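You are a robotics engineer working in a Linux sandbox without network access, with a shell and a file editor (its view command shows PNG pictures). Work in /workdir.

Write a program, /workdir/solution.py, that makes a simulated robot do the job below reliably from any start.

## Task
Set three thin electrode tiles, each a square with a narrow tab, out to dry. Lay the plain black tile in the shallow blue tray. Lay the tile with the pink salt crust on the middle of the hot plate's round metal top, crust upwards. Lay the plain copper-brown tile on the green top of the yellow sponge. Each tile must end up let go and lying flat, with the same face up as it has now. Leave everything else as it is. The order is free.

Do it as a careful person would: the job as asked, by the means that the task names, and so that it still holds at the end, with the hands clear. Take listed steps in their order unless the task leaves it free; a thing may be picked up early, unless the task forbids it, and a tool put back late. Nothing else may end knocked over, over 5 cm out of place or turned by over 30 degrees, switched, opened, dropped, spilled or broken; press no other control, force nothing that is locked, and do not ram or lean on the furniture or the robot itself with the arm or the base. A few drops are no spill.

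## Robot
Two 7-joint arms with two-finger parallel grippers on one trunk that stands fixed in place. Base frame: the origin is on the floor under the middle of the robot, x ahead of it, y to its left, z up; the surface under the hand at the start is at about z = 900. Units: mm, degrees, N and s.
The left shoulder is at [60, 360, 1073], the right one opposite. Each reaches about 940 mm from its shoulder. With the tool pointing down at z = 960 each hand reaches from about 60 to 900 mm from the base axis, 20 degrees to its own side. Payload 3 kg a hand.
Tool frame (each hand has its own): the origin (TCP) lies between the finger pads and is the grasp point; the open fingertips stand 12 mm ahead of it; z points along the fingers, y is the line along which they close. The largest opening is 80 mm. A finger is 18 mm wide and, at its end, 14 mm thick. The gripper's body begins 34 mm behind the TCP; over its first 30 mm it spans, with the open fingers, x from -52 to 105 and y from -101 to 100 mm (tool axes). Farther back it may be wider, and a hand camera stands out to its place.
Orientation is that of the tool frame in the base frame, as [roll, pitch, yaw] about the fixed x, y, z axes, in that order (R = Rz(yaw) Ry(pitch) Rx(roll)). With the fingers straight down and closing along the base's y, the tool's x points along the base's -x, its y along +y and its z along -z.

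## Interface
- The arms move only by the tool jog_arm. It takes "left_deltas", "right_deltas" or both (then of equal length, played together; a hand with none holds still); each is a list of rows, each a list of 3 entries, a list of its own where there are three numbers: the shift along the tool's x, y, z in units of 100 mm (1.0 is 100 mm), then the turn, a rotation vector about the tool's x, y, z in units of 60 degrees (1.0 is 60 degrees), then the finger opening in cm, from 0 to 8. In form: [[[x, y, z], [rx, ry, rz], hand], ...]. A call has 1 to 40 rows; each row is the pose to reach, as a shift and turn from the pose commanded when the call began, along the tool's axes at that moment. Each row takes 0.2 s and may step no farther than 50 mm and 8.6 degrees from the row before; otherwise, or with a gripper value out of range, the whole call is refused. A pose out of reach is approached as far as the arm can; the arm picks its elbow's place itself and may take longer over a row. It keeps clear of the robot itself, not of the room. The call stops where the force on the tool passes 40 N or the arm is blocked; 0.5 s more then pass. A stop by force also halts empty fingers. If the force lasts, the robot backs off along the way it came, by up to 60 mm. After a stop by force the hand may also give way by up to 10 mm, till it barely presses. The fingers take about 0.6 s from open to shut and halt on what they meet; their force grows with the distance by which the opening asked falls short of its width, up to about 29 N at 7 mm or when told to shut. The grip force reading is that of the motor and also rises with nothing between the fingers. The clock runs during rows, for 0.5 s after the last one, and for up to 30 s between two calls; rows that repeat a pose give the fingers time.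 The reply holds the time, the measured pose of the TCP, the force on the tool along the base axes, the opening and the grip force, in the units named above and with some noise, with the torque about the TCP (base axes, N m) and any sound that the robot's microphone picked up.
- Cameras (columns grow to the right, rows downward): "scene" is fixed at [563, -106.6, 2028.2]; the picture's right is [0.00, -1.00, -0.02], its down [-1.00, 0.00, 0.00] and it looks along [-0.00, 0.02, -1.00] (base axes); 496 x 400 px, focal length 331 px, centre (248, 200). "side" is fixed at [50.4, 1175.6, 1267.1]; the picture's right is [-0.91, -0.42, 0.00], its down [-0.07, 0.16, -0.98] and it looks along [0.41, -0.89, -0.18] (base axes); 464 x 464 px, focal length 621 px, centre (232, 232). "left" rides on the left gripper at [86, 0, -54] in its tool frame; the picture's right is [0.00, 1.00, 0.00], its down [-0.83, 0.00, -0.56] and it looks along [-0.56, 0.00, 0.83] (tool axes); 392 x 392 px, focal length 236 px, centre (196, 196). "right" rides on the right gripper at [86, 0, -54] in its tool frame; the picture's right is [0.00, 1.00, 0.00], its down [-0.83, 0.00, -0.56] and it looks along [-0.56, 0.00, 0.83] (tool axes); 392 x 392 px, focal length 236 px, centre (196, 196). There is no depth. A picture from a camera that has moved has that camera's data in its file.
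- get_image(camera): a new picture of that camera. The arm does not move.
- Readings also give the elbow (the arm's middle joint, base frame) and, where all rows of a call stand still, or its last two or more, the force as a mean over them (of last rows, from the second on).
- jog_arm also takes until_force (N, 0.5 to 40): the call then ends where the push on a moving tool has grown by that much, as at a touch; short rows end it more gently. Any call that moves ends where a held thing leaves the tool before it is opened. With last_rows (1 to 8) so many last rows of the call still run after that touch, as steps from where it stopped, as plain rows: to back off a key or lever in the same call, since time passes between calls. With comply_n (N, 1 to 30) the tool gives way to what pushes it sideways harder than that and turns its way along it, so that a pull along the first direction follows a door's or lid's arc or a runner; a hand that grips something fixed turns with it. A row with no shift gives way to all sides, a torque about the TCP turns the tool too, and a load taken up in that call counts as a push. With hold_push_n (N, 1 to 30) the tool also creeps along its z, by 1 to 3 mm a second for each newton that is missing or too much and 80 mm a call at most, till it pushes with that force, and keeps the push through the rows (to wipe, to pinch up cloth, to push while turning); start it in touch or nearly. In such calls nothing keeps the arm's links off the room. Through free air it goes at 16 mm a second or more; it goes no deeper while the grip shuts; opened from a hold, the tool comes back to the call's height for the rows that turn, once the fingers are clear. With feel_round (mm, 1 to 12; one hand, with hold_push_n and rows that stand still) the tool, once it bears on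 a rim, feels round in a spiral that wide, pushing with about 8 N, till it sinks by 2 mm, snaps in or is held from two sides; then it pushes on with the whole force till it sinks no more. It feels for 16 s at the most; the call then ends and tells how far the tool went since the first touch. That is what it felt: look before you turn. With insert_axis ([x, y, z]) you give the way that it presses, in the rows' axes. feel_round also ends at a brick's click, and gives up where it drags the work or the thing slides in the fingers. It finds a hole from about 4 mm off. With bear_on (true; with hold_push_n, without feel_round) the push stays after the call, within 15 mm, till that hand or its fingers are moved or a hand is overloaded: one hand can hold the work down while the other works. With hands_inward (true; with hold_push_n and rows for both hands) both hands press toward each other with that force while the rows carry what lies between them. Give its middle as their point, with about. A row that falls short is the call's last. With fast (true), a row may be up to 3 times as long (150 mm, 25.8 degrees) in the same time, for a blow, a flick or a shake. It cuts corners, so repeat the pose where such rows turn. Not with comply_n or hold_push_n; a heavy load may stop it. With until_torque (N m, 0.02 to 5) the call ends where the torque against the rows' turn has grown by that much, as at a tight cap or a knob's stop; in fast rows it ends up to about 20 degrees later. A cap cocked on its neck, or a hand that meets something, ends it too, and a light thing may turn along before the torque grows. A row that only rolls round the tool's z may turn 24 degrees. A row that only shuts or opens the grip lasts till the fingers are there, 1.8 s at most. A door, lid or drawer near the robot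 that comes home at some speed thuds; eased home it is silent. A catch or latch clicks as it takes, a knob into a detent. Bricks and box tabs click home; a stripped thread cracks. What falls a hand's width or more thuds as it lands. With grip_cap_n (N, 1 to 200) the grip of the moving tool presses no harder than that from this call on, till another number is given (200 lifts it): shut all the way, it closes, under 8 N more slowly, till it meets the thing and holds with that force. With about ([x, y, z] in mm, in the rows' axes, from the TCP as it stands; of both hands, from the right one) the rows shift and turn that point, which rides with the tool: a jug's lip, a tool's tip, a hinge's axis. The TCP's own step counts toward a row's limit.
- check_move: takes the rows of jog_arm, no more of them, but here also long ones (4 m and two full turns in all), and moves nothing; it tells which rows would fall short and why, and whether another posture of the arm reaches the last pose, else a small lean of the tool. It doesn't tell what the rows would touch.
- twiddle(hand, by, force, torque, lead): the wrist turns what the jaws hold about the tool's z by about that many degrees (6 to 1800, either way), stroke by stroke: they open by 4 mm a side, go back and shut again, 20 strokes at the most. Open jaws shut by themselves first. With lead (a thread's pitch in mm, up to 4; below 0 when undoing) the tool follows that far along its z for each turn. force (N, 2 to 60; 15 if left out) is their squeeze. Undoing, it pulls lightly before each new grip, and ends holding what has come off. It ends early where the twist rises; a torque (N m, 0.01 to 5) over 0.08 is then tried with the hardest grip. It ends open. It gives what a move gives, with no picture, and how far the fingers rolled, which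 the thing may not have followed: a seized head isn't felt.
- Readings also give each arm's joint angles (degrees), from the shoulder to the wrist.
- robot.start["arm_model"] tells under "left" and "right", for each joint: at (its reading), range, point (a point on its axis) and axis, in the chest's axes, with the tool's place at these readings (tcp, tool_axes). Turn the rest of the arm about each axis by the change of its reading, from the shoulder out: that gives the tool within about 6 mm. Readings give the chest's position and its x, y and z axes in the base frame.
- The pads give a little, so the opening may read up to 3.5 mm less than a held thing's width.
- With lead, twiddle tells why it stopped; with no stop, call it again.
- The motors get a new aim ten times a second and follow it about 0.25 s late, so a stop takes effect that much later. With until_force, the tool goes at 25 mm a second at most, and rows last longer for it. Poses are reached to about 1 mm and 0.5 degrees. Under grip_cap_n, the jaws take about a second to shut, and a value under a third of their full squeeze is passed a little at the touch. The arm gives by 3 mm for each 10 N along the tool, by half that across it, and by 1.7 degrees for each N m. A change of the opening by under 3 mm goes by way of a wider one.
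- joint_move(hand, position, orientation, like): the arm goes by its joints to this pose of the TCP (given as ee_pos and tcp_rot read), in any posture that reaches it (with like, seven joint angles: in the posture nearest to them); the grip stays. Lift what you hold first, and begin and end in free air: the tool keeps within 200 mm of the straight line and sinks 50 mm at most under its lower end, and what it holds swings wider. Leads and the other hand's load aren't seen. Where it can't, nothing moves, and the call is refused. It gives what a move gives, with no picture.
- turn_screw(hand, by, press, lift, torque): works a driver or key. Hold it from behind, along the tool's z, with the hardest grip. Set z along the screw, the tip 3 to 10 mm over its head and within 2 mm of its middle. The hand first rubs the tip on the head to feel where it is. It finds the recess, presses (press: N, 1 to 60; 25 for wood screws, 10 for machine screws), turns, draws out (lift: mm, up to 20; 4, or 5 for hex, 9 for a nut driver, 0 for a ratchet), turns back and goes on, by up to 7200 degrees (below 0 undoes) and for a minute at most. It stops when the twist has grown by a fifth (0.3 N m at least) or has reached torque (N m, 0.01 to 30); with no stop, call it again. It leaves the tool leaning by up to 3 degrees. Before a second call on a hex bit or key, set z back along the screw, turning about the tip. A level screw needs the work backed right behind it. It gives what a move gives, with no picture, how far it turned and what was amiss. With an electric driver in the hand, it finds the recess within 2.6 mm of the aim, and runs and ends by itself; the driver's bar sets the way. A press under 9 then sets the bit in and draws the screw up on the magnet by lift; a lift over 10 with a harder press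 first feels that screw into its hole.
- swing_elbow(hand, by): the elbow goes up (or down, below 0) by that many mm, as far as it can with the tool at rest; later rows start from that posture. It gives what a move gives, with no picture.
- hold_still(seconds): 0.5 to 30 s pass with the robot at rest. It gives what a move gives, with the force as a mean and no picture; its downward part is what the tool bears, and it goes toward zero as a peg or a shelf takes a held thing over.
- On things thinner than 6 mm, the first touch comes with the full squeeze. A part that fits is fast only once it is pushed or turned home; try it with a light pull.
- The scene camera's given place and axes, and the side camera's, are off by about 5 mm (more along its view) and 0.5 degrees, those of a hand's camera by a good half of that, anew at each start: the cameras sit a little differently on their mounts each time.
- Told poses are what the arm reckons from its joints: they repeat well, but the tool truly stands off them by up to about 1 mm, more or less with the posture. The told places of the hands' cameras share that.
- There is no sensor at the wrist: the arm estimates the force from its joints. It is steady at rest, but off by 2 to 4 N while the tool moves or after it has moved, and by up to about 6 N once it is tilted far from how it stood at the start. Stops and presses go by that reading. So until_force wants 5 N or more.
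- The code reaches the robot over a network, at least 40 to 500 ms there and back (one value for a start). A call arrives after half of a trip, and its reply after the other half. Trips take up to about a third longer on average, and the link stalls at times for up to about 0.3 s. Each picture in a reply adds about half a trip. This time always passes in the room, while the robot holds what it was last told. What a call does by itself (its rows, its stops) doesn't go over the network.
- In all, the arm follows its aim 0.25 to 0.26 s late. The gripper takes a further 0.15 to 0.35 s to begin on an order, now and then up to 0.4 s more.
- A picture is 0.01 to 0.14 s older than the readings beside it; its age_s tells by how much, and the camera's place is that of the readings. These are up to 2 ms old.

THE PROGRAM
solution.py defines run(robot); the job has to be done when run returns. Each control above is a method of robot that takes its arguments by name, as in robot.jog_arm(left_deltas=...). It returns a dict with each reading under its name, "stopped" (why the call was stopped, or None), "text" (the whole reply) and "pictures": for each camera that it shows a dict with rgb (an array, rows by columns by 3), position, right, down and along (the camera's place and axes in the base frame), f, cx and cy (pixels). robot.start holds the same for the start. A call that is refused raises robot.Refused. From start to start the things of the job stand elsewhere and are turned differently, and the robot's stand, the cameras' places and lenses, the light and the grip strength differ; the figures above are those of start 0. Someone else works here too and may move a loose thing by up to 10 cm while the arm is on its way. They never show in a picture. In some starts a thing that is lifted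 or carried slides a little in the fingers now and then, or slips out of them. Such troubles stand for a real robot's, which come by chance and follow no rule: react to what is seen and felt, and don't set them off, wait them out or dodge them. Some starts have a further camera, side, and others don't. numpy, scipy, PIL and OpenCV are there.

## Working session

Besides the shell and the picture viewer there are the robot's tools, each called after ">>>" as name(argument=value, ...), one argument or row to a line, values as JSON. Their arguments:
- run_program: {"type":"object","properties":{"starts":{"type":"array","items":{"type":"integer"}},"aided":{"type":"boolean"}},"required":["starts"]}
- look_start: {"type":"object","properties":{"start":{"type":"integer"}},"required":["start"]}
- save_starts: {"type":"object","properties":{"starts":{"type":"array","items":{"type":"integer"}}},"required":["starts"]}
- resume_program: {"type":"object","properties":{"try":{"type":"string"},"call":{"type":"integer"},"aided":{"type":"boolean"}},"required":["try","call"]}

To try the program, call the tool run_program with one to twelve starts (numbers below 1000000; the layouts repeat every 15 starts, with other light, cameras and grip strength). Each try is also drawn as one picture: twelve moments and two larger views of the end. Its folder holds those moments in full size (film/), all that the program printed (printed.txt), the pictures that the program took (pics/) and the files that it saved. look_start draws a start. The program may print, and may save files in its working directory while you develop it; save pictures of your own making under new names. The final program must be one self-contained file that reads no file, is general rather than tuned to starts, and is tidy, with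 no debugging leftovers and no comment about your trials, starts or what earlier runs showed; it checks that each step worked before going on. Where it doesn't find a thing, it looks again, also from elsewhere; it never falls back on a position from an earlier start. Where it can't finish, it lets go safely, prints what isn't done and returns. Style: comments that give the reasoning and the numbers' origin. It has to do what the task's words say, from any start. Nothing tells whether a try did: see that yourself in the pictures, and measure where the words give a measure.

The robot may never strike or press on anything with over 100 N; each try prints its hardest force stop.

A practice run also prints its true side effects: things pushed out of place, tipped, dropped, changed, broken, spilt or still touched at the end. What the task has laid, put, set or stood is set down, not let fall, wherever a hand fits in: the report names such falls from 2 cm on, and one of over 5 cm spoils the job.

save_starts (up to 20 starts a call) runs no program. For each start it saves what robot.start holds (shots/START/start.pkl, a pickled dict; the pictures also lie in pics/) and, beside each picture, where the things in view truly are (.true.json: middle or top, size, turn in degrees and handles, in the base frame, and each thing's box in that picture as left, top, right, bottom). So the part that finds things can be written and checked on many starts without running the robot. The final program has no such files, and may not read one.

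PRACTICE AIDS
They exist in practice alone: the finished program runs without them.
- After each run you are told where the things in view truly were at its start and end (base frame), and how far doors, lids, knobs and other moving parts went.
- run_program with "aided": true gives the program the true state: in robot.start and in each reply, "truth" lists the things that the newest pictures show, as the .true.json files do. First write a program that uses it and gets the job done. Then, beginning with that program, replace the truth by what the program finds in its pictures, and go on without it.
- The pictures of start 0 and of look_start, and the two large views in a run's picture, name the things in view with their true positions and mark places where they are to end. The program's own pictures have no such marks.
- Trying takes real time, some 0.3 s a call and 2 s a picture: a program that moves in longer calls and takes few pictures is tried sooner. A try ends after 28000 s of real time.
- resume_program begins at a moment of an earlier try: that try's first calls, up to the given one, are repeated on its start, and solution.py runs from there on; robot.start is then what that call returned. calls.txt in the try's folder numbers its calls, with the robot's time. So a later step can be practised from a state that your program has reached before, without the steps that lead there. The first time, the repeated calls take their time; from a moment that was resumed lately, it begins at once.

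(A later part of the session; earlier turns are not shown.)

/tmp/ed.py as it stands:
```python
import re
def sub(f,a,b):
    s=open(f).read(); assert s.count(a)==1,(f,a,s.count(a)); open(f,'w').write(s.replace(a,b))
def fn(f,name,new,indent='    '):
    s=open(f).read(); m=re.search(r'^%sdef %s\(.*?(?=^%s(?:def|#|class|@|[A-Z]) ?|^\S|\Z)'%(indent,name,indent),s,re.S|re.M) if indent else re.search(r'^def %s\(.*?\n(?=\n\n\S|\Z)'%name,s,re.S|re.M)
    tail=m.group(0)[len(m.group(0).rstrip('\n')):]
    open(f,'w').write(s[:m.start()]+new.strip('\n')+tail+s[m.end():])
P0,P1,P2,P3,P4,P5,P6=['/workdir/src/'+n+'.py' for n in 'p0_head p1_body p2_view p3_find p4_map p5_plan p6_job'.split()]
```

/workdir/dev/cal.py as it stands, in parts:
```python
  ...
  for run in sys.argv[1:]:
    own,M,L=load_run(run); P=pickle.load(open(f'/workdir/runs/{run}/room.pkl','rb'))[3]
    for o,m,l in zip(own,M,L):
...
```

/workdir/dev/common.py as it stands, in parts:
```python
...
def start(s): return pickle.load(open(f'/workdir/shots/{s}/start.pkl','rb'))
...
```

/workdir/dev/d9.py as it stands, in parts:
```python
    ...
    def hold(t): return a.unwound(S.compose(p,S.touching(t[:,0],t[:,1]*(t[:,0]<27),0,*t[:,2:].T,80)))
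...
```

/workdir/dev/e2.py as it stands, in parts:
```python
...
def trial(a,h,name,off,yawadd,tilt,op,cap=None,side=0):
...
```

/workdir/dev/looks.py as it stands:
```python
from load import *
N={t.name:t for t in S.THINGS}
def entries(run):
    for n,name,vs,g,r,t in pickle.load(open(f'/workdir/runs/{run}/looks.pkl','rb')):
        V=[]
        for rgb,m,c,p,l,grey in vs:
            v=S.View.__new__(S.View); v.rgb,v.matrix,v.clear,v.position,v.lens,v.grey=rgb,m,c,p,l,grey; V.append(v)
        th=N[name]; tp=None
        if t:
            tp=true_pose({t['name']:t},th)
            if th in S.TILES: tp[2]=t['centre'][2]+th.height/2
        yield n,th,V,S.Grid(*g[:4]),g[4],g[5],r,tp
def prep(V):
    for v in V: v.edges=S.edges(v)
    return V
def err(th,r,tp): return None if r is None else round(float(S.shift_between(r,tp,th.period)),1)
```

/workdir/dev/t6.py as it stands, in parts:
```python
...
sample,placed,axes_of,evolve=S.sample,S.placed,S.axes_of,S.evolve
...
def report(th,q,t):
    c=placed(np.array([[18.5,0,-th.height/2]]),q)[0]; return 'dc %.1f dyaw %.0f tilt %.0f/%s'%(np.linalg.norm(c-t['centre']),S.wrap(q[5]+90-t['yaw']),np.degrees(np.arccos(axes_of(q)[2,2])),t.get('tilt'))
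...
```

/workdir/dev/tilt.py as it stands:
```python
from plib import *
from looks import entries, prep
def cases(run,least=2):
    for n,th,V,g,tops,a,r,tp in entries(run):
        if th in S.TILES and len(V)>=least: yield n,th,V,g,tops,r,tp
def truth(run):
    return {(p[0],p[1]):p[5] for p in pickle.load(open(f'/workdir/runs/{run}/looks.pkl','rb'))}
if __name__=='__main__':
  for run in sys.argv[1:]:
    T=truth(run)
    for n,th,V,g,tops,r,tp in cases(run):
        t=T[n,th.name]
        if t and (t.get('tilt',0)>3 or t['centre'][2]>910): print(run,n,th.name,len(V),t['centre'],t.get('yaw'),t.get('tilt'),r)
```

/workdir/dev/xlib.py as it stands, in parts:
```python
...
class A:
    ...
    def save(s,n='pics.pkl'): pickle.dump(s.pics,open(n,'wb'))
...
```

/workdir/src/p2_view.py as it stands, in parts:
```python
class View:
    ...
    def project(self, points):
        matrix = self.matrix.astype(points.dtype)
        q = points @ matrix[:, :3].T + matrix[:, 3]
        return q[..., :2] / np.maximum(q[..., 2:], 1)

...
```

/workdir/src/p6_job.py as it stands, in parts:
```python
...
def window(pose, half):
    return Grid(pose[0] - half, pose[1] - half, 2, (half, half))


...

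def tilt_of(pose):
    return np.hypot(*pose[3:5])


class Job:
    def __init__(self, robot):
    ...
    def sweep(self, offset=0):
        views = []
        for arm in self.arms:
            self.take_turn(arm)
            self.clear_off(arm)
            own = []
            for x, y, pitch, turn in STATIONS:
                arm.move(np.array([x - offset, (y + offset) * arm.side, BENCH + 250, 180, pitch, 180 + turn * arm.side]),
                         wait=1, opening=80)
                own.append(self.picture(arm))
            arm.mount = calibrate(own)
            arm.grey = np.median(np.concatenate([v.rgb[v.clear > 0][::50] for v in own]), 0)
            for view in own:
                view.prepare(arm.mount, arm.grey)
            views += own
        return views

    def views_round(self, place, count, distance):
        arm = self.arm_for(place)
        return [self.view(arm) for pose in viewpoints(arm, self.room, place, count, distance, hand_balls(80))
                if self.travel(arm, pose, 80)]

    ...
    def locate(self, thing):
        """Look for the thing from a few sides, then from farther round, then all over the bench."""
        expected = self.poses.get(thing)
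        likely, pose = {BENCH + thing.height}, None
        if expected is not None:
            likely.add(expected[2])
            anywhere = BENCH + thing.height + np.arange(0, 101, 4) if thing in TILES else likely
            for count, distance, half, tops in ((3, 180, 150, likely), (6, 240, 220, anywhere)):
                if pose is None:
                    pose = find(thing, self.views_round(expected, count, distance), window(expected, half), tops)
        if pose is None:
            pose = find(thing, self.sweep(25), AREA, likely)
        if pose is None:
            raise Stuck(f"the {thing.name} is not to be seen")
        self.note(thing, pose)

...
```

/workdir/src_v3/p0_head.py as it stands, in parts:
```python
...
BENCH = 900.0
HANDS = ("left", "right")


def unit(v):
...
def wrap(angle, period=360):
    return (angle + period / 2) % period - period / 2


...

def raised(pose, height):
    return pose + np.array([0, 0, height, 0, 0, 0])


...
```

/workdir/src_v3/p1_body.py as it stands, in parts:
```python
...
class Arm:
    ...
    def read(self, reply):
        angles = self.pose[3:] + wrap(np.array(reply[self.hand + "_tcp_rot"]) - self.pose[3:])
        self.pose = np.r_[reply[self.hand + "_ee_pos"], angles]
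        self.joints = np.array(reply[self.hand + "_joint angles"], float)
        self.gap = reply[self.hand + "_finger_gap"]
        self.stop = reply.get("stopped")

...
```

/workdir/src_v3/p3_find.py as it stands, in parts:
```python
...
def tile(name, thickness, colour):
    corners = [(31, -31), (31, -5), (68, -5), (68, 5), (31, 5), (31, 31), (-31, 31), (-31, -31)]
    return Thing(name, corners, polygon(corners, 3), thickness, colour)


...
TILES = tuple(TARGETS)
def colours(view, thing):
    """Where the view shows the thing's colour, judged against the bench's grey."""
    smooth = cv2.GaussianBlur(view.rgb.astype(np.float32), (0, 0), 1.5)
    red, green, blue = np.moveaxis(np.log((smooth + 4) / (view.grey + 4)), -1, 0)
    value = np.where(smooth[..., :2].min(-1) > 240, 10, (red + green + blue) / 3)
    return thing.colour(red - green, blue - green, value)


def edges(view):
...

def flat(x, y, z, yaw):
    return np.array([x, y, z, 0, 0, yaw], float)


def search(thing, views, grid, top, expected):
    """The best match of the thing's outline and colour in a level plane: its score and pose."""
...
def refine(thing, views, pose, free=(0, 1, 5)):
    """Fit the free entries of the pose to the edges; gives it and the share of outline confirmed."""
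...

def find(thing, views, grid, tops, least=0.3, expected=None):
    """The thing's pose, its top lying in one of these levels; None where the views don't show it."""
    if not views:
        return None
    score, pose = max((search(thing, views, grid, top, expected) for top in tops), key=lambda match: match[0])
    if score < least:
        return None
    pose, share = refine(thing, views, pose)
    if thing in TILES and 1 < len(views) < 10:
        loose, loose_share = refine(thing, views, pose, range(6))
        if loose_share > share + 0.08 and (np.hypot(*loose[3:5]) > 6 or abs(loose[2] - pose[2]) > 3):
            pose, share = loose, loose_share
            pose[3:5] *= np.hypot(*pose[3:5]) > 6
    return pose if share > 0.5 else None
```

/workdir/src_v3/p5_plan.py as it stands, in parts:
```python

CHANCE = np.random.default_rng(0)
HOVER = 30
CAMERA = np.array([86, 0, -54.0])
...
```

```bash
cd /workdir && cat > /tmp/e1.py <<'E'
exec(open('/tmp/ed.py').read())
import re
s5=open(P5).read()
def cut(name):
    global s5
    m=re.search(r'^def %s\(.*?\n(?=\n\n\S)'%name,s5,re.S|re.M); s5=s5[:m.start()]+s5[m.end()+2:]; return m.group(0)
ev=cut('evolve'); sp=cut('spread'); cut('compose'); cut('held_at'); cut('hold_of')
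s5=s5.replace('CHANCE = np.random.default_rng(0)\n',''); open(P5,'w').write(s5)
sub(P0,'HANDS = ("left", "right")\n','HANDS = ("left", "right")\nCHANCE = np.random.default_rng(0)\n')
sub(P0,'''def raised(''','''def pose_of(place, axes, rough):
    """Poses from places and rotation matrices, their angles within half a turn of the rough ones."""
    angles = Rotation.from_matrix(axes.reshape(-1, 3, 3)).as_euler("xyz", degrees=True).reshape(place.shape)
    return np.concatenate([place, rough[..., 3:] + wrap(angles - rough[..., 3:])], -1)


def compose(pose, hold):
    """The hand's pose in the base frame from its pose (the hold) in the frame of a thing."""
    return pose_of(placed(hold[..., None, :], pose)[..., 0, :], axes_of(pose) @ axes_of(hold), pose + hold)


def hold_of(pose, hand):
    return pose_of((hand - pose)[:3] @ axes_of(pose), axes_of(pose).T @ axes_of(hand), hand - pose)


def held_at(hand, hold):
    """Where the thing is, given the hand's pose and the hold."""
    axes = axes_of(hand) @ axes_of(hold).T
    return pose_of(hand[:3] - axes @ hold[:3], axes, hand - hold)


def flat(x, y, z, yaw):
    return np.array([x, y, z, 0, 0, yaw], float)


def levelled(pose):
    return pose * [1, 1, 1, 0, 0, 1]


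def tilt_of(pose):
    return np.hypot(*pose[3:5])


def raised(''')
s=open(P0).read(); open(P0,'w').write(s+'\n\n'+ev+'\n\n'+sp)
sub(P3,'''def flat(x, y, z, yaw):
    return np.array([x, y, z, 0, 0, yaw], float)


''','')
sub(P6,'''def tilt_of(pose):
    return np.hypot(*pose[3:5])


''','')
fn(P3,'find','''
def find(thing, views, grid, tops, least=0.3, expected=None):
    """The thing's pose, its top lying in one of these levels; None where the views don't show it."""
    if not views:
        return None
    score, pose = max((search(thing, views, grid, top, expected) for top in tops), key=lambda match: match[0])
    if score < least:
        return None
    pose, share = refine(thing, views, pose)
    return pose if share > 0.5 else None


def likeness(tile, views, blur):
    """A function that tells how well a tile at any poses agrees with the views; about 1 for a true pose."""
    layers = [cv2.GaussianBlur(np.float32(np.dstack([v.edges[..., :2], colours(v, tile) * v.clear, v.clear])), (0, 0), blur)
              for v in views]
    rim, outwards = np.pad(tile.outline[::2].reshape(-1, 2, 2), ((0, 0), (0, 0), (0, 1))).swapaxes(0, 1)
    face = [*product((-22, 0, 22), (-22, 0, 22), [0]), (45, 0, 0), (60, 0, 0)]
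    probes = np.r_[rim, face, (rim + 8 * outwards)[::3]]

    def score(poses):
        points, total = np.float32(placed(probes, poses)), 0
        along = np.float32(placed(np.cross(outwards, [0, 0, 1]), poses) - poses[:, None, :3])
        for view, layer in zip(views, layers):
            values = sample(layer, view.project(points))
            normal = np.cross(points[:, :len(rim)] - np.float32(view.position), along)
            angle = 2 * np.arctan2(normal[..., 1], normal[..., 0])
            values[:, :len(rim), 2] = values[:, :len(rim), 0] * np.cos(angle) + values[:, :len(rim), 1] * np.sin(angle)
            total = total + values[..., 2:]
        means = total[..., 0] / (total[..., 1] + 0.15 * len(views) ** 0.5)
        lines, tint, halo = (part.mean(1) for part in np.split(means, [len(rim), len(rim) + len(face)], 1))
        sunk = np.maximum(0, BENCH - 1 - points[:, :len(rim), 2].min(1))
        return np.minimum(1, tint / 0.6) * (lines + 0.3 * (tint - halo) + 0.1) - sunk / 100

    return score


def find_askew(tile, views, low, high, level):
    """A tile's pose at any height and tilt, where that agrees clearly better than the level pose found."""
    coarse, fine = likeness(tile, views, 4), likeness(tile, views, 1)
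    to_beat = 0.6 if level is None else max(0.6, fine(level[None])[0] + 0.15)
    if to_beat > 1:
        return level
    boxes = 2 * [(low, high)] + ([] if level is None else [(level[:2] - 30, level[:2] + 30)])
    trials = []
    for low, high in boxes:
        rough, _ = evolve(coarse, [*low, BENCH, -60, -60, -20], [*high, BENCH + 100, 60, 60, 380], 6000)
        for turn in range(0, 360, 90):
            seed, span = compose(rough, flat(0, 0, 0, turn)), np.array([15, 15, 15, 25, 25, 20])
            trials.append(evolve(fine, seed - span, seed + span, 900, [seed]))
    pose, share = refine(tile, views, max(trials, key=lambda trial: trial[1])[0], range(6))
    if share < 0.65 or fine(pose[None])[0] < to_beat:
        return level
    return pose if tilt_of(pose) > 5 else levelled(pose)
''','')
sub(P6,'''            anywhere = BENCH + thing.height + np.arange(0, 101, 4) if thing in TILES else likely
            for count, distance, half, tops in ((3, 180, 150, likely), (6, 240, 220, anywhere)):
                if pose is None:
                    pose = find(thing, self.views_round(expected, count, distance), window(expected, half), tops)
''','''            views = []
            for count, distance, reach in ((3, 180, 80), (6, 240, 150)):
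                views += self.views_round(expected, count, distance)
                pose = find(thing, views, window(expected, 70 + reach), likely)
                if thing in TILES and len(views) > 1:
                    low = np.maximum(expected[:2] - reach, [self.room.edge, -np.inf])
                    pose = find_askew(thing, views, low, low + 2 * reach, pose)
                if pose is not None:
                    break
''')
E
python /tmp/e1.py && cd dev && cat > t7.py <<'E'
from t6 import *
for run in sys.argv[1:]:
    T=truth(run); edge=pickle.load(open(f'/workdir/runs/{run}/room.pkl','rb'))[0]
    for n,th,V,g,tops,r,tp in cases(run):
        t=T[n,th.name]
        if not t: continue
        prep(V); half=g.shape[0]; c=np.array([g.x+half,g.y+half]); reach=half-70; t0=time.time()
        r=S.find(th,V,g,tops if len(tops)<5 else [900+th.height])
        low=np.maximum(c-reach,[edge,-np.inf]); q=S.find_askew(th,V,low,low+2*reach,r); f=S.likeness(th,V,1)
        d=lambda p:'None' if p is None else report(th,p,t)+' f%.2f'%f(p[None])[0]
        print(run,n,th.name,len(V),'| level',d(r),'|','same' if q is r else 'ASKEW '+d(q),'| %.0fs'%(time.time()-t0),flush=True)
E
(python t7.py 025_start2 025_start7 025_start13 024_start8 024_start3 024_start12 023_start33 023_start39 023_start41 023_start43 023_start46 > /tmp/t7a.txt & python t7.py 023_start59 022_start32 022_start35 022_start37 022_start38 022_start45 021_start51 020_start31 020_start34 020_start36 020_start40 020_start42 020_start44 > /tmp/t7b.txt; wait); cat /tmp/t7?.txt | wc -l; cat /tmp/t7?.txt | awk '/ASKEW|None/ || $8>4.5'
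```

```text
219
025_start2 60 copper tile 3 | level None | same | 2s
025_start2 66 copper tile 6 | level dc 29.9 dyaw -2 tilt 0/35 f0.44 | ASKEW dc 1.1 dyaw 0 tilt 35/35 f1.02 | 5s
025_start2 79 salt tile 3 | level dc 2.3 dyaw -0 tilt 0/0 f0.95 | same | 1s
025_start2 87 salt tile 3 | level dc 1.8 dyaw 0 tilt 0/0 f0.80 | same | 3s
025_start2 91 salt tile 3 | level dc 2.2 dyaw 0 tilt 0/0 f0.94 | same | 1s
025_start2 106 salt tile 3 | level dc 24.3 dyaw -90 tilt 0/0 f0.69 | same | 3s
025_start2 110 black tile 3 | level dc 2.1 dyaw 0 tilt 0/0 f1.17 | same | 1s
025_start2 114 black tile 3 | level dc 2.2 dyaw 0 tilt nan/0 f1.15 | same | 1s
025_start2 119 black tile 3 | level None | ASKEW dc 2.4 dyaw -0 tilt 21/21 f1.08 | 2s
025_start2 125 black tile 6 | level dc 17.6 dyaw 1 tilt 0/21 f0.56 | ASKEW dc 2.4 dyaw -0 tilt 21/21 f1.08 | 4s
025_start2 129 black tile 3 | level dc 17.5 dyaw 1 tilt 0/21 f0.60 | ASKEW dc 2.7 dyaw -0 tilt 21/21 f1.16 | 3s
025_start2 132 black tile 3 | level dc 2.2 dyaw -0 tilt 0/0 f1.12 | same | 1s
025_start2 137 black tile 3 | level None | ASKEW dc 2.1 dyaw -0 tilt 14/14 f1.11 | 3s
025_start7 54 copper tile 3 | level dc 1.4 dyaw -0 tilt 0/0 f1.14 | same | 1s
025_start7 64 copper tile 3 | level dc 30.4 dyaw -0 tilt 0/36 f0.43 | ASKEW dc 1.6 dyaw -0 tilt 36/36 f1.09 | 3s
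025_start7 89 salt tile 3 | level dc 1.3 dyaw 0 tilt 0/1 f1.00 | same | 1s
025_start7 93 black tile 3 | level dc 1.0 dyaw 0 tilt 0/0 f1.09 | same | 1s
025_start7 98 black tile 3 | level dc 14.4 dyaw -9 tilt 0/13 f0.49 | ASKEW dc 1.9 dyaw -1 tilt 13/13 f0.92 | 3s
025_start13 60 copper tile 3 | level dc 0.6 dyaw -0 tilt 0/0 f1.15 | same | 1s
025_start13 69 copper tile 3 | level None | ASKEW dc 0.6 dyaw 0 tilt 36/36 f0.87 | 2s
025_start13 75 copper tile 6 | level None | ASKEW dc 1.1 dyaw 0 tilt 36/36 f0.97 | 3s
025_start13 140 salt tile 3 | level dc 1.6 dyaw 1 tilt 0/0 f1.03 | same | 1s
025_start13 148 black tile 3 | level dc 0.7 dyaw 0 tilt 0/0 f1.09 | same | 1s
025_start13 153 black tile 3 | level dc 128.1 dyaw -11 tilt 0/0 f0.46 | ASKEW dc 1.3 dyaw 1 tilt 0/0 f0.97 | 3s
025_start13 157 black tile 3 | level None | same | 3s
025_start13 163 black tile 6 | level None | ASKEW dc 1.5 dyaw 0 tilt 0/0 f1.02 | 3s
024_start8 54 copper tile 3 | level dc 1.0 dyaw 1 tilt 0/0 f1.20 | same | 1s
024_start8 66 copper tile 3 | level dc 1.5 dyaw 0 tilt 0/0 f1.13 | same | 1s
024_start8 90 salt tile 3 | level dc 2.5 dyaw 0 tilt 0/0 f1.05 | same | 1s
024_start8 102 black tile 3 | level dc 2.9 dyaw 0 tilt 0/0 f1.17 | same | 1s
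024_start8 110 black tile 3 | level dc 1.8 dyaw 1 tilt 0/0 f1.18 | same | 1s
024_start8 118 black tile 3 | level dc 2.9 dyaw 0 tilt 0/0 f0.85 | same | 3s
024_start8 121 copper tile 3 | level dc 1.1 dyaw 0 tilt 0/0 f1.14 | same | 1s
024_start8 124 salt tile 3 | level dc 2.5 dyaw 1 tilt 0/0 f1.01 | same | 1s
024_start8 127 black tile 3 | level dc 2.4 dyaw -0 tilt 0/0 f0.89 | same | 1s
024_start3 62 copper tile 3 | level dc 1.4 dyaw 0 tilt 0/0 f1.11 | same | 1s
024_start3 81 salt tile 3 | level dc 1.5 dyaw 0 tilt 0/0 f1.10 | same | 1s
024_start3 85 black tile 3 | level dc 1.9 dyaw -0 tilt 0/0 f1.15 | same | 1s
024_start3 93 black tile 3 | level dc 2.4 dyaw -0 tilt 0/0 f0.93 | same | 1s
024_start3 96 copper tile 3 | level dc 1.5 dyaw -0 tilt 0/0 f1.12 | same | 1s
024_start3 99 salt tile 3 | level dc 1.5 dyaw 0 tilt 0/0 f1.04 | same | 1s
024_start3 102 black tile 3 | level dc 2.8 dyaw -0 tilt 0/0 f0.87 | same | 1s
024_start12 63 copper tile 3 | level dc 0.5 dyaw -0 tilt 0/0 f1.15 | same | 1s
024_start12 70 salt tile 3 | level dc 1.9 dyaw -1 tilt 0/0 f0.91 | same | 1s
024_start12 86 salt tile 3 | level dc 2.2 dyaw 0 tilt 0/0 f1.02 | same | 1s
024_start12 90 black tile 3 | level dc 1.6 dyaw -0 tilt nan/0 f1.09 | same | 1s
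024_start12 94 black tile 3 | level dc 1.5 dyaw 0 tilt nan/0 f1.14 | same | 1s
024_start12 104 black tile 3 | level dc 1.7 dyaw -0 tilt 0/0 f1.16 | same | 1s
024_start12 111 black tile 3 | level dc 1.9 dyaw -0 tilt 0/0 f1.15 | same | 1s
024_start12 115 black tile 3 | level dc 1.5 dyaw 1 tilt 0/0 f0.96 | same | 1s
024_start12 118 copper tile 3 | level dc 0.7 dyaw -0 tilt 0/0 f1.15 | same | 1s
024_start12 121 salt tile 3 | level dc 2.1 dyaw 0 tilt 0/0 f1.09 | same | 1s
024_start12 124 black tile 3 | level dc 1.4 dyaw 1 tilt 0/0 f0.80 | same | 3s
023_start33 54 copper tile 3 | level dc 1.9 dyaw 0 tilt nan/0 f1.08 | same | 1s
023_start33 65 copper tile 3 | level dc 1.9 dyaw 0 tilt 0/0 f1.14 | same | 1s
023_start33 87 salt tile 3 | level dc 0.7 dyaw 0 tilt 0/0 f1.08 | same | 1s
023_start33 91 black tile 3 | level dc 2.0 dyaw 0 tilt 0/0 f1.19 | same | 1s
023_start33 96 black tile 3 | level dc 1.0 dyaw -0 tilt 0/0 f0.98 | same | 1s
023_start33 99 copper tile 3 | level dc 1.7 dyaw 0 tilt 0/0 f1.15 | same | 1s
023_start33 102 salt tile 3 | level dc 1.0 dyaw 0 tilt 0/0 f1.03 | same | 1s
023_start33 105 black tile 3 | level dc 0.5 dyaw -0 tilt 0/0 f0.80 | same | 4s
023_start39 54 copper tile 3 | level dc 0.8 dyaw 0 tilt 0/0 f1.17 | same | 1s
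023_start39 69 copper tile 3 | level dc 0.7 dyaw -1 tilt 0/0 f1.17 | same | 1s
023_start39 93 salt tile 3 | level dc 1.6 dyaw -0 tilt 0/0 f1.08 | same | 1s
023_start39 101 black tile 3 | level dc 0.9 dyaw -0 tilt 0/0 f1.21 | same | 1s
023_start39 106 black tile 3 | level dc 1.5 dyaw -0 tilt 0/0 f0.91 | same | 1s
023_start39 109 copper tile 3 | level dc 0.7 dyaw -1 tilt 0/0 f1.16 | same | 1s
023_start39 112 salt tile 3 | level dc 1.5 dyaw -0 tilt 0/0 f1.07 | same | 1s
023_start39 115 black tile 3 | level dc 1.6 dyaw 0 tilt nan/0 f0.85 | same | 4s
023_start41 61 copper tile 3 | level dc 1.2 dyaw 1 tilt 0/0 f0.83 | same | 4s
023_start41 88 salt tile 3 | level dc 1.7 dyaw -1 tilt 0/0 f1.06 | same | 1s
023_start41 96 black tile 3 | level dc 1.1 dyaw -1 tilt 0/0 f1.16 | same | 1s
023_start41 101 black tile 3 | level dc 1.3 dyaw -0 tilt 0/0 f0.91 | same | 1s
023_start41 104 copper tile 3 | level dc 1.1 dyaw 0 tilt 0/0 f0.95 | same | 1s
023_start41 107 salt tile 3 | level dc 1.4 dyaw -1 tilt 0/0 f1.04 | same | 1s
023_start41 110 black tile 3 | level dc 1.2 dyaw -1 tilt 0/0 f0.80 | same | 3s
023_start43 60 copper tile 3 | level dc 0.8 dyaw 1 tilt 0/0 f1.14 | same | 1s
023_start43 84 salt tile 3 | level dc 1.6 dyaw 0 tilt 0/0 f1.03 | same | 1s
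023_start43 92 black tile 3 | level dc 0.7 dyaw -0 tilt 0/0 f1.21 | same | 1s
023_start43 97 black tile 3 | level dc 1.0 dyaw -0 tilt 0/0 f0.85 | same | 1s
023_start43 100 copper tile 3 | level dc 0.8 dyaw 0 tilt 0/0 f1.15 | same | 1s
023_start43 103 salt tile 3 | level dc 1.4 dyaw 0 tilt 0/0 f1.01 | same | 1s
023_start43 106 black tile 3 | level dc 1.1 dyaw 0 tilt 0/0 f0.81 | same | 3s
023_start46 65 copper tile 3 | level dc 0.7 dyaw -1 tilt 0/0 f1.13 | same | 1s
023_start46 72 salt tile 3 | level dc 2.0 dyaw 0 tilt 0/0 f0.99 | same | 1s
023_start46 85 salt tile 3 | level dc 1.6 dyaw -0 tilt 0/0 f1.10 | same | 1s
023_start46 93 black tile 3 | level dc 0.7 dyaw 0 tilt 0/0 f0.84 | same | 3s
023_start46 97 black tile 3 | level dc 1.1 dyaw 0 tilt 0/0 f0.96 | same | 1s
023_start46 101 black tile 3 | level dc 1.1 dyaw 1 tilt 0/0 f1.01 | same | 1s
023_start46 105 black tile 3 | level dc 1.2 dyaw 0 tilt 0/0 f0.80 | same | 3s
023_start46 109 black tile 3 | level dc 0.8 dyaw 0 tilt 0/0 f0.99 | same | 1s
023_start46 114 black tile 3 | level dc 1.2 dyaw -0 tilt 0/0 f1.00 | same | 1s
023_start46 119 black tile 3 | level dc 1.2 dyaw -0 tilt 0/0 f0.98 | same | 1s
023_start46 123 black tile 3 | level dc 1.1 dyaw -0 tilt 0/0 f0.93 | same | 1s
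023_start46 127 black tile 2 | level dc 0.7 dyaw -0 tilt 0/0 f1.05 | same | 1s
023_start46 131 black tile 3 | level dc 2.2 dyaw 1 tilt 0/0 f1.07 | same | 1s
023_start46 136 black tile 3 | level dc 2.3 dyaw 0 tilt 0/0 f0.95 | same | 1s
023_start46 139 copper tile 3 | level dc 0.8 dyaw -1 tilt 0/0 f1.15 | same | 1s
023_start46 142 salt tile 3 | level dc 1.7 dyaw -0 tilt 0/0 f1.08 | same | 1s
023_start46 145 black tile 3 | level dc 2.3 dyaw -1 tilt 0/0 f1.00 | same | 1s
023_start59 61 copper tile 3 | level dc 1.1 dyaw 1 tilt 0/0 f1.18 | same | 1s
023_start59 70 salt tile 3 | level dc 1.6 dyaw 0 tilt 0/0 f0.91 | same | 1s
023_start59 88 salt tile 3 | level dc 1.7 dyaw -0 tilt 0/0 f1.10 | same | 1s
023_start59 98 black tile 3 | level dc 1.7 dyaw 0 tilt 0/0 f0.88 | same | 1s
023_start59 103 black tile 3 | level dc 1.4 dyaw -0 tilt 0/0 f1.18 | same | 1s
023_start59 108 black tile 3 | level dc 2.1 dyaw -0 tilt 0/0 f0.94 | same | 1s
023_start59 111 copper tile 3 | level dc 1.0 dyaw 1 tilt 0/0 f1.13 | same | 1s
023_start59 114 salt tile 3 | level dc 1.5 dyaw -0 tilt 0/0 f1.09 | same | 2s
023_start59 117 black tile 3 | level dc 2.3 dyaw -0 tilt 0/0 f0.86 | same | 1s
022_start32 60 copper tile 3 | level dc 1.3 dyaw -0 tilt 0/0 f1.20 | same | 1s
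022_start32 72 salt tile 3 | level dc 1.5 dyaw 0 tilt 0/0 f0.88 | same | 1s
022_start32 81 salt tile 3 | level dc 1.9 dyaw 0 tilt 0/0 f1.05 | same | 1s
022_start32 85 black tile 3 | level dc 2.2 dyaw -0 tilt 0/0 f1.19 | same | 1s
022_start32 90 black tile 3 | level dc 1.0 dyaw 0 tilt 0/0 f0.73 | same | 3s
022_start32 93 copper tile 3 | level dc 1.5 dyaw -0 tilt 0/0 f1.15 | same | 1s
022_start32 96 salt tile 3 | level dc 1.8 dyaw 0 tilt 0/0 f1.06 | same | 1s
022_start32 99 black tile 3 | level dc 0.5 dyaw -1 tilt 0/0 f0.87 | same | 1s
022_start35 59 copper tile 3 | level dc 0.9 dyaw 0 tilt 0/0 f1.17 | same | 1s
022_start35 63 salt tile 3 | level dc 0.9 dyaw 1 tilt 0/0 f0.92 | same | 1s
022_start35 80 salt tile 3 | level dc 1.5 dyaw 0 tilt 0/0 f1.07 | same | 1s
022_start35 84 black tile 3 | level dc 1.9 dyaw 0 tilt nan/0 f1.12 | same | 1s
022_start35 89 black tile 3 | level dc 1.9 dyaw -0 tilt 0/0 f0.85 | same | 2s
022_start35 92 copper tile 3 | level dc 1.3 dyaw 0 tilt 0/0 f1.14 | same | 1s
022_start35 95 salt tile 3 | level dc 1.4 dyaw 0 tilt 0/0 f1.06 | same | 1s
022_start35 98 black tile 3 | level dc 2.0 dyaw -0 tilt 0/0 f0.86 | same | 1s
022_start37 60 copper tile 3 | level dc 0.5 dyaw 0 tilt 0/0 f1.12 | same | 1s
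022_start37 84 salt tile 3 | level dc 1.4 dyaw -0 tilt 0/0 f1.08 | same | 1s
022_start37 90 black tile 3 | level dc 0.7 dyaw -0 tilt 0/0 f1.20 | same | 1s
022_start37 95 black tile 3 | level dc 1.9 dyaw -0 tilt 0/0 f0.94 | same | 1s
022_start37 98 copper tile 3 | level dc 0.6 dyaw -0 tilt 0/0 f1.15 | same | 1s
022_start37 101 salt tile 3 | level dc 1.4 dyaw -0 tilt 0/0 f1.04 | same | 1s
022_start37 104 black tile 3 | level dc 1.6 dyaw 0 tilt 0/0 f0.91 | same | 1s
022_start38 60 copper tile 3 | level dc 0.5 dyaw 0 tilt 0/0 f1.16 | same | 1s
022_start38 85 salt tile 3 | level dc 1.6 dyaw -1 tilt 0/0 f1.07 | same | 1s
022_start38 94 black tile 3 | level dc 1.9 dyaw -0 tilt 0/0 f0.86 | same | 1s
022_start38 97 copper tile 3 | level dc 0.7 dyaw 0 tilt 0/0 f1.13 | same | 1s
022_start38 100 salt tile 3 | level dc 1.9 dyaw -1 tilt 0/0 f1.05 | same | 1s
022_start38 103 black tile 3 | level dc 2.0 dyaw 0 tilt 0/0 f0.81 | same | 3s
022_start45 60 copper tile 3 | level dc 0.9 dyaw 0 tilt 0/0 f1.14 | same | 1s
022_start45 64 salt tile 3 | level dc 1.2 dyaw 0 tilt 0/0 f0.96 | same | 1s
022_start45 83 salt tile 3 | level dc 1.9 dyaw 0 tilt 0/0 f1.04 | same | 1s
022_start45 87 black tile 3 | level dc 1.1 dyaw -0 tilt 0/0 f1.15 | same | 1s
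022_start45 92 black tile 3 | level dc 1.9 dyaw 0 tilt 0/0 f0.92 | same | 1s
022_start45 95 copper tile 3 | level dc 1.2 dyaw 0 tilt 0/0 f1.12 | same | 1s
022_start45 98 salt tile 3 | level dc 1.6 dyaw 0 tilt 0/0 f1.04 | same | 1s
022_start45 101 black tile 3 | level dc 1.5 dyaw 0 tilt 0/0 f0.88 | same | 1s
021_start51 60 copper tile 3 | level dc 1.6 dyaw 0 tilt 0/0 f1.17 | same | 1s
021_start51 85 salt tile 3 | level dc 1.0 dyaw -0 tilt 0/0 f1.08 | same | 1s
021_start51 91 black tile 3 | level dc 0.8 dyaw -0 tilt 0/0 f1.19 | same | 1s
021_start51 96 black tile 3 | level dc 1.0 dyaw 1 tilt 0/0 f0.96 | same | 1s
021_start51 99 copper tile 3 | level dc 1.7 dyaw 0 tilt 0/0 f1.11 | same | 1s
021_start51 102 salt tile 3 | level dc 1.0 dyaw -0 tilt 0/0 f1.07 | same | 1s
021_start51 105 black tile 3 | level dc 1.6 dyaw 1 tilt 0/0 f0.87 | same | 1s
020_start31 54 copper tile 3 | level dc 0.9 dyaw -0 tilt 0/0 f1.16 | same | 1s
020_start31 72 copper tile 3 | level dc 0.6 dyaw -0 tilt 0/0 f1.14 | same | 1s
020_start31 82 salt tile 3 | level dc 1.8 dyaw 0 tilt 0/0 f0.88 | same | 1s
020_start31 93 salt tile 3 | level dc 2.4 dyaw 0 tilt 0/0 f1.06 | same | 1s
020_start31 97 black tile 3 | level dc 1.2 dyaw 0 tilt 0/0 f0.90 | same | 1s
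020_start31 101 black tile 3 | level dc 1.4 dyaw 1 tilt 0/0 f0.98 | same | 1s
020_start31 105 black tile 3 | level dc 1.4 dyaw 1 tilt 0/0 f0.90 | same | 1s
020_start31 109 black tile 3 | level dc 1.1 dyaw -0 tilt 0/0 f1.04 | same | 1s
020_start31 113 black tile 3 | level dc 1.1 dyaw -0 tilt 0/0 f0.80 | same | 3s
020_start31 117 black tile 3 | level dc 0.9 dyaw 0 tilt 0/0 f0.83 | same | 3s
020_start31 121 black tile 3 | level dc 0.8 dyaw 0 tilt 0/0 f0.87 | same | 1s
020_start31 125 black tile 3 | level dc 1.4 dyaw -0 tilt 0/0 f0.98 | same | 1s
020_start31 133 black tile 3 | level dc 1.1 dyaw 0 tilt 0/0 f0.97 | same | 1s
020_start31 137 black tile 3 | level dc 2.0 dyaw 0 tilt 0/0 f0.80 | same | 3s
020_start31 141 black tile 3 | level dc 2.3 dyaw -0 tilt 0/0 f1.04 | same | 1s
020_start31 146 black tile 3 | level dc 4.6 dyaw -0 tilt 0/0 f0.75 | ASKEW dc 2.7 dyaw 4 tilt 9/0 f0.94 | 3s
020_start31 149 copper tile 3 | level dc 0.6 dyaw -0 tilt 0/0 f1.17 | same | 1s
020_start31 152 salt tile 3 | level dc 2.3 dyaw 0 tilt 0/0 f1.08 | same | 1s
020_start34 60 copper tile 3 | level dc 0.6 dyaw 0 tilt 0/0 f1.20 | same | 1s
020_start34 79 salt tile 3 | level dc 2.3 dyaw -0 tilt 0/0 f1.10 | same | 1s
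020_start34 88 black tile 3 | level dc 2.4 dyaw -0 tilt 0/0 f1.21 | same | 1s
020_start34 93 black tile 3 | level dc 2.0 dyaw 0 tilt 0/0 f0.97 | same | 1s
020_start34 96 copper tile 3 | level dc 0.6 dyaw 0 tilt 0/0 f1.08 | same | 1s
020_start34 99 salt tile 3 | level dc 2.2 dyaw -0 tilt 0/0 f1.07 | same | 1s
020_start34 102 black tile 3 | level dc 2.1 dyaw 1 tilt 0/0 f0.82 | same | 3s
020_start36 59 copper tile 3 | level dc 1.0 dyaw 1 tilt 0/0 f1.11 | same | 1s
020_start36 63 copper tile 3 | level dc 0.7 dyaw -1 tilt 0/0 f1.13 | same | 1s
020_start36 78 copper tile 3 | level dc 1.6 dyaw 0 tilt 0/0 f1.15 | same | 1s
020_start36 96 salt tile 3 | level dc 1.6 dyaw -0 tilt 0/0 f0.83 | same | 3s
020_start36 100 salt tile 3 | level dc 2.6 dyaw 0 tilt 0/0 f0.97 | same | 1s
020_start36 122 salt tile 3 | level dc 2.0 dyaw 0 tilt nan/0 f1.09 | same | 1s
020_start36 128 black tile 3 | level dc 0.9 dyaw -0 tilt 0/0 f1.20 | same | 1s
020_start36 133 black tile 3 | level dc 2.5 dyaw -0 tilt 0/0 f0.80 | same | 3s
020_start36 136 salt tile 3 | level dc 1.8 dyaw -0 tilt 0/0 f1.10 | same | 1s
020_start36 139 black tile 3 | level dc 2.5 dyaw -0 tilt 0/0 f0.91 | same | 1s
020_start40 75 copper tile 3 | level dc 0.6 dyaw -0 tilt 0/0 f1.14 | same | 1s
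020_start40 94 salt tile 3 | level dc 1.2 dyaw 0 tilt 0/0 f1.05 | same | 1s
020_start40 99 black tile 3 | level dc 1.6 dyaw 1 tilt 0/0 f0.95 | same | 1s
020_start40 102 copper tile 3 | level dc 0.5 dyaw -0 tilt 0/0 f1.17 | same | 1s
020_start40 105 salt tile 3 | level dc 1.1 dyaw 0 tilt 0/0 f1.02 | same | 1s
020_start40 108 black tile 3 | level dc 1.6 dyaw 1 tilt 0/0 f0.95 | same | 1s
020_start42 54 copper tile 3 | level dc 1.2 dyaw -0 tilt 0/0 f1.20 | same | 1s
020_start42 65 copper tile 3 | level dc 1.1 dyaw -0 tilt 0/0 f1.16 | same | 1s
020_start42 86 salt tile 3 | level dc 1.9 dyaw -0 tilt 0/0 f1.02 | same | 1s
020_start42 90 black tile 3 | level dc 2.2 dyaw 0 tilt 0/0 f1.09 | same | 1s
020_start42 95 black tile 3 | level dc 1.8 dyaw 0 tilt 0/0 f0.92 | same | 1s
020_start42 98 copper tile 3 | level dc 1.0 dyaw -0 tilt 0/0 f1.12 | same | 1s
020_start42 101 salt tile 3 | level dc 1.7 dyaw -0 tilt 0/0 f1.05 | same | 1s
020_start42 104 black tile 3 | level dc 1.4 dyaw 0 tilt 0/0 f0.88 | same | 1s
020_start44 54 copper tile 3 | level dc 0.9 dyaw 0 tilt 0/0 f1.19 | same | 1s
020_start44 67 copper tile 3 | level dc 0.7 dyaw -1 tilt 0/0 f1.14 | same | 1s
020_start44 71 copper tile 3 | level dc 0.6 dyaw -0 tilt 0/0 f1.21 | same | 1s
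020_start44 76 copper tile 3 | level dc 0.7 dyaw 1 tilt 0/0 f1.21 | same | 1s
020_start44 85 copper tile 3 | level dc 1.3 dyaw -0 tilt 0/0 f1.18 | same | 1s
020_start44 104 salt tile 3 | level dc 2.3 dyaw 0 tilt 0/0 f0.99 | same | 1s
020_start44 117 salt tile 3 | level dc 1.9 dyaw -0 tilt nan/0 f0.98 | same | 1s
020_start44 121 salt tile 3 | level dc 1.5 dyaw 0 tilt 0/0 f0.81 | same | 3s
020_start44 128 salt tile 3 | level dc 2.3 dyaw -0 tilt 0/0 f0.97 | same | 1s
020_start44 139 salt tile 3 | level dc 2.1 dyaw -0 tilt nan/0 f1.05 | same | 1s
020_start44 149 black tile 3 | level dc 1.7 dyaw -0 tilt 0/0 f0.98 | same | 1s
020_start44 153 black tile 3 | level dc 1.4 dyaw 0 tilt 0/0 f1.06 | same | 1s
020_start44 157 black tile 3 | level dc 1.8 dyaw -0 tilt 0/0 f1.20 | same | 1s
020_start44 162 black tile 3 | level dc 2.4 dyaw -0 tilt 0/0 f0.94 | same | 1s
020_start44 165 copper tile 3 | level dc 1.2 dyaw -0 tilt 0/0 f1.18 | same | 1s
020_start44 168 salt tile 3 | level dc 1.8 dyaw -0 tilt 0/0 f1.09 | same | 1s
020_start44 171 black tile 3 | level dc 2.1 dyaw -0 tilt 0/0 f0.91 | same | 1s/workdir/dev/t6.py:35: RuntimeWarning: invalid value encountered in arccos
  c=placed(np.array([[18.5,0,-th.height/2]]),q)[0]; return 'dc %.1f dyaw %.0f tilt %.0f/%s'%(np.linalg.norm(c-t['centre']),S.wrap(q[5]+90-t['yaw']),np.degrees(np.arccos(axes_of(q)[2,2])),t.get('tilt'))
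/workdir/dev/t6.py:35: RuntimeWarning: invalid value encountered in arccos
  c=placed(np.array([[18.5,0,-th.height/2]]),q)[0]; return 'dc %.1f dyaw %.0f tilt %.0f/%s'%(np.linalg.norm(c-t['centre']),S.wrap(q[5]+90-t['yaw']),np.degrees(np.arccos(axes_of(q)[2,2])),t.get('tilt'))
```

```bash
cd /workdir/dev && cat > /tmp/v2.py <<'E'
import sys; sys.path.insert(0,'/workdir/dev')
from tilt import *
ims=[]
for f in sorted(glob.glob('/workdir/runs/02[0-5]*/looks.pkl')):
    run=f.split('/')[-2]
    for n,th,V,g,tops,a,r,tp in entries(run):
        if th is S.SPONGE and len(V)==1 and tp is not None:
            e=None if r is None else np.linalg.norm((r-tp)[:2])
            if e is not None and e>3 or e is None and np.linalg.norm(a[1][:2]-tp[:2])<10:
                v=V[0]; im=v.rgb.copy(); im[v.clear==0]=im[v.clear==0]//2+[60,0,60]
                if r is not None: cv2.polylines(im,[np.int32(v.project(S.placed(np.pad(np.array(th.corners,float),((0,0),(0,1))),r))*8)],True,(255,0,0),1,cv2.LINE_AA,3)
                ims.append(im); print(run,n,e)
ims=(ims+[ims[0]*0]*4)[:4]; save(np.hstack(ims))
E
python /tmp/v2.py
```

```text
020_start31 69 5.7396575348543095
020_start34 57 11.665381237932033
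020_start42 62 4.748975614997421
020_start44 82 4.824571711261151
023_start33 61 None
023_start39 66 3.816404882415172
024_start3 57 9.61740890016115
024_start3 58 17.452731295992532
024_start8 61 3.19885207749966
024_start8 63 5.021187717534842
025_start2 57 13.212814032576356
```

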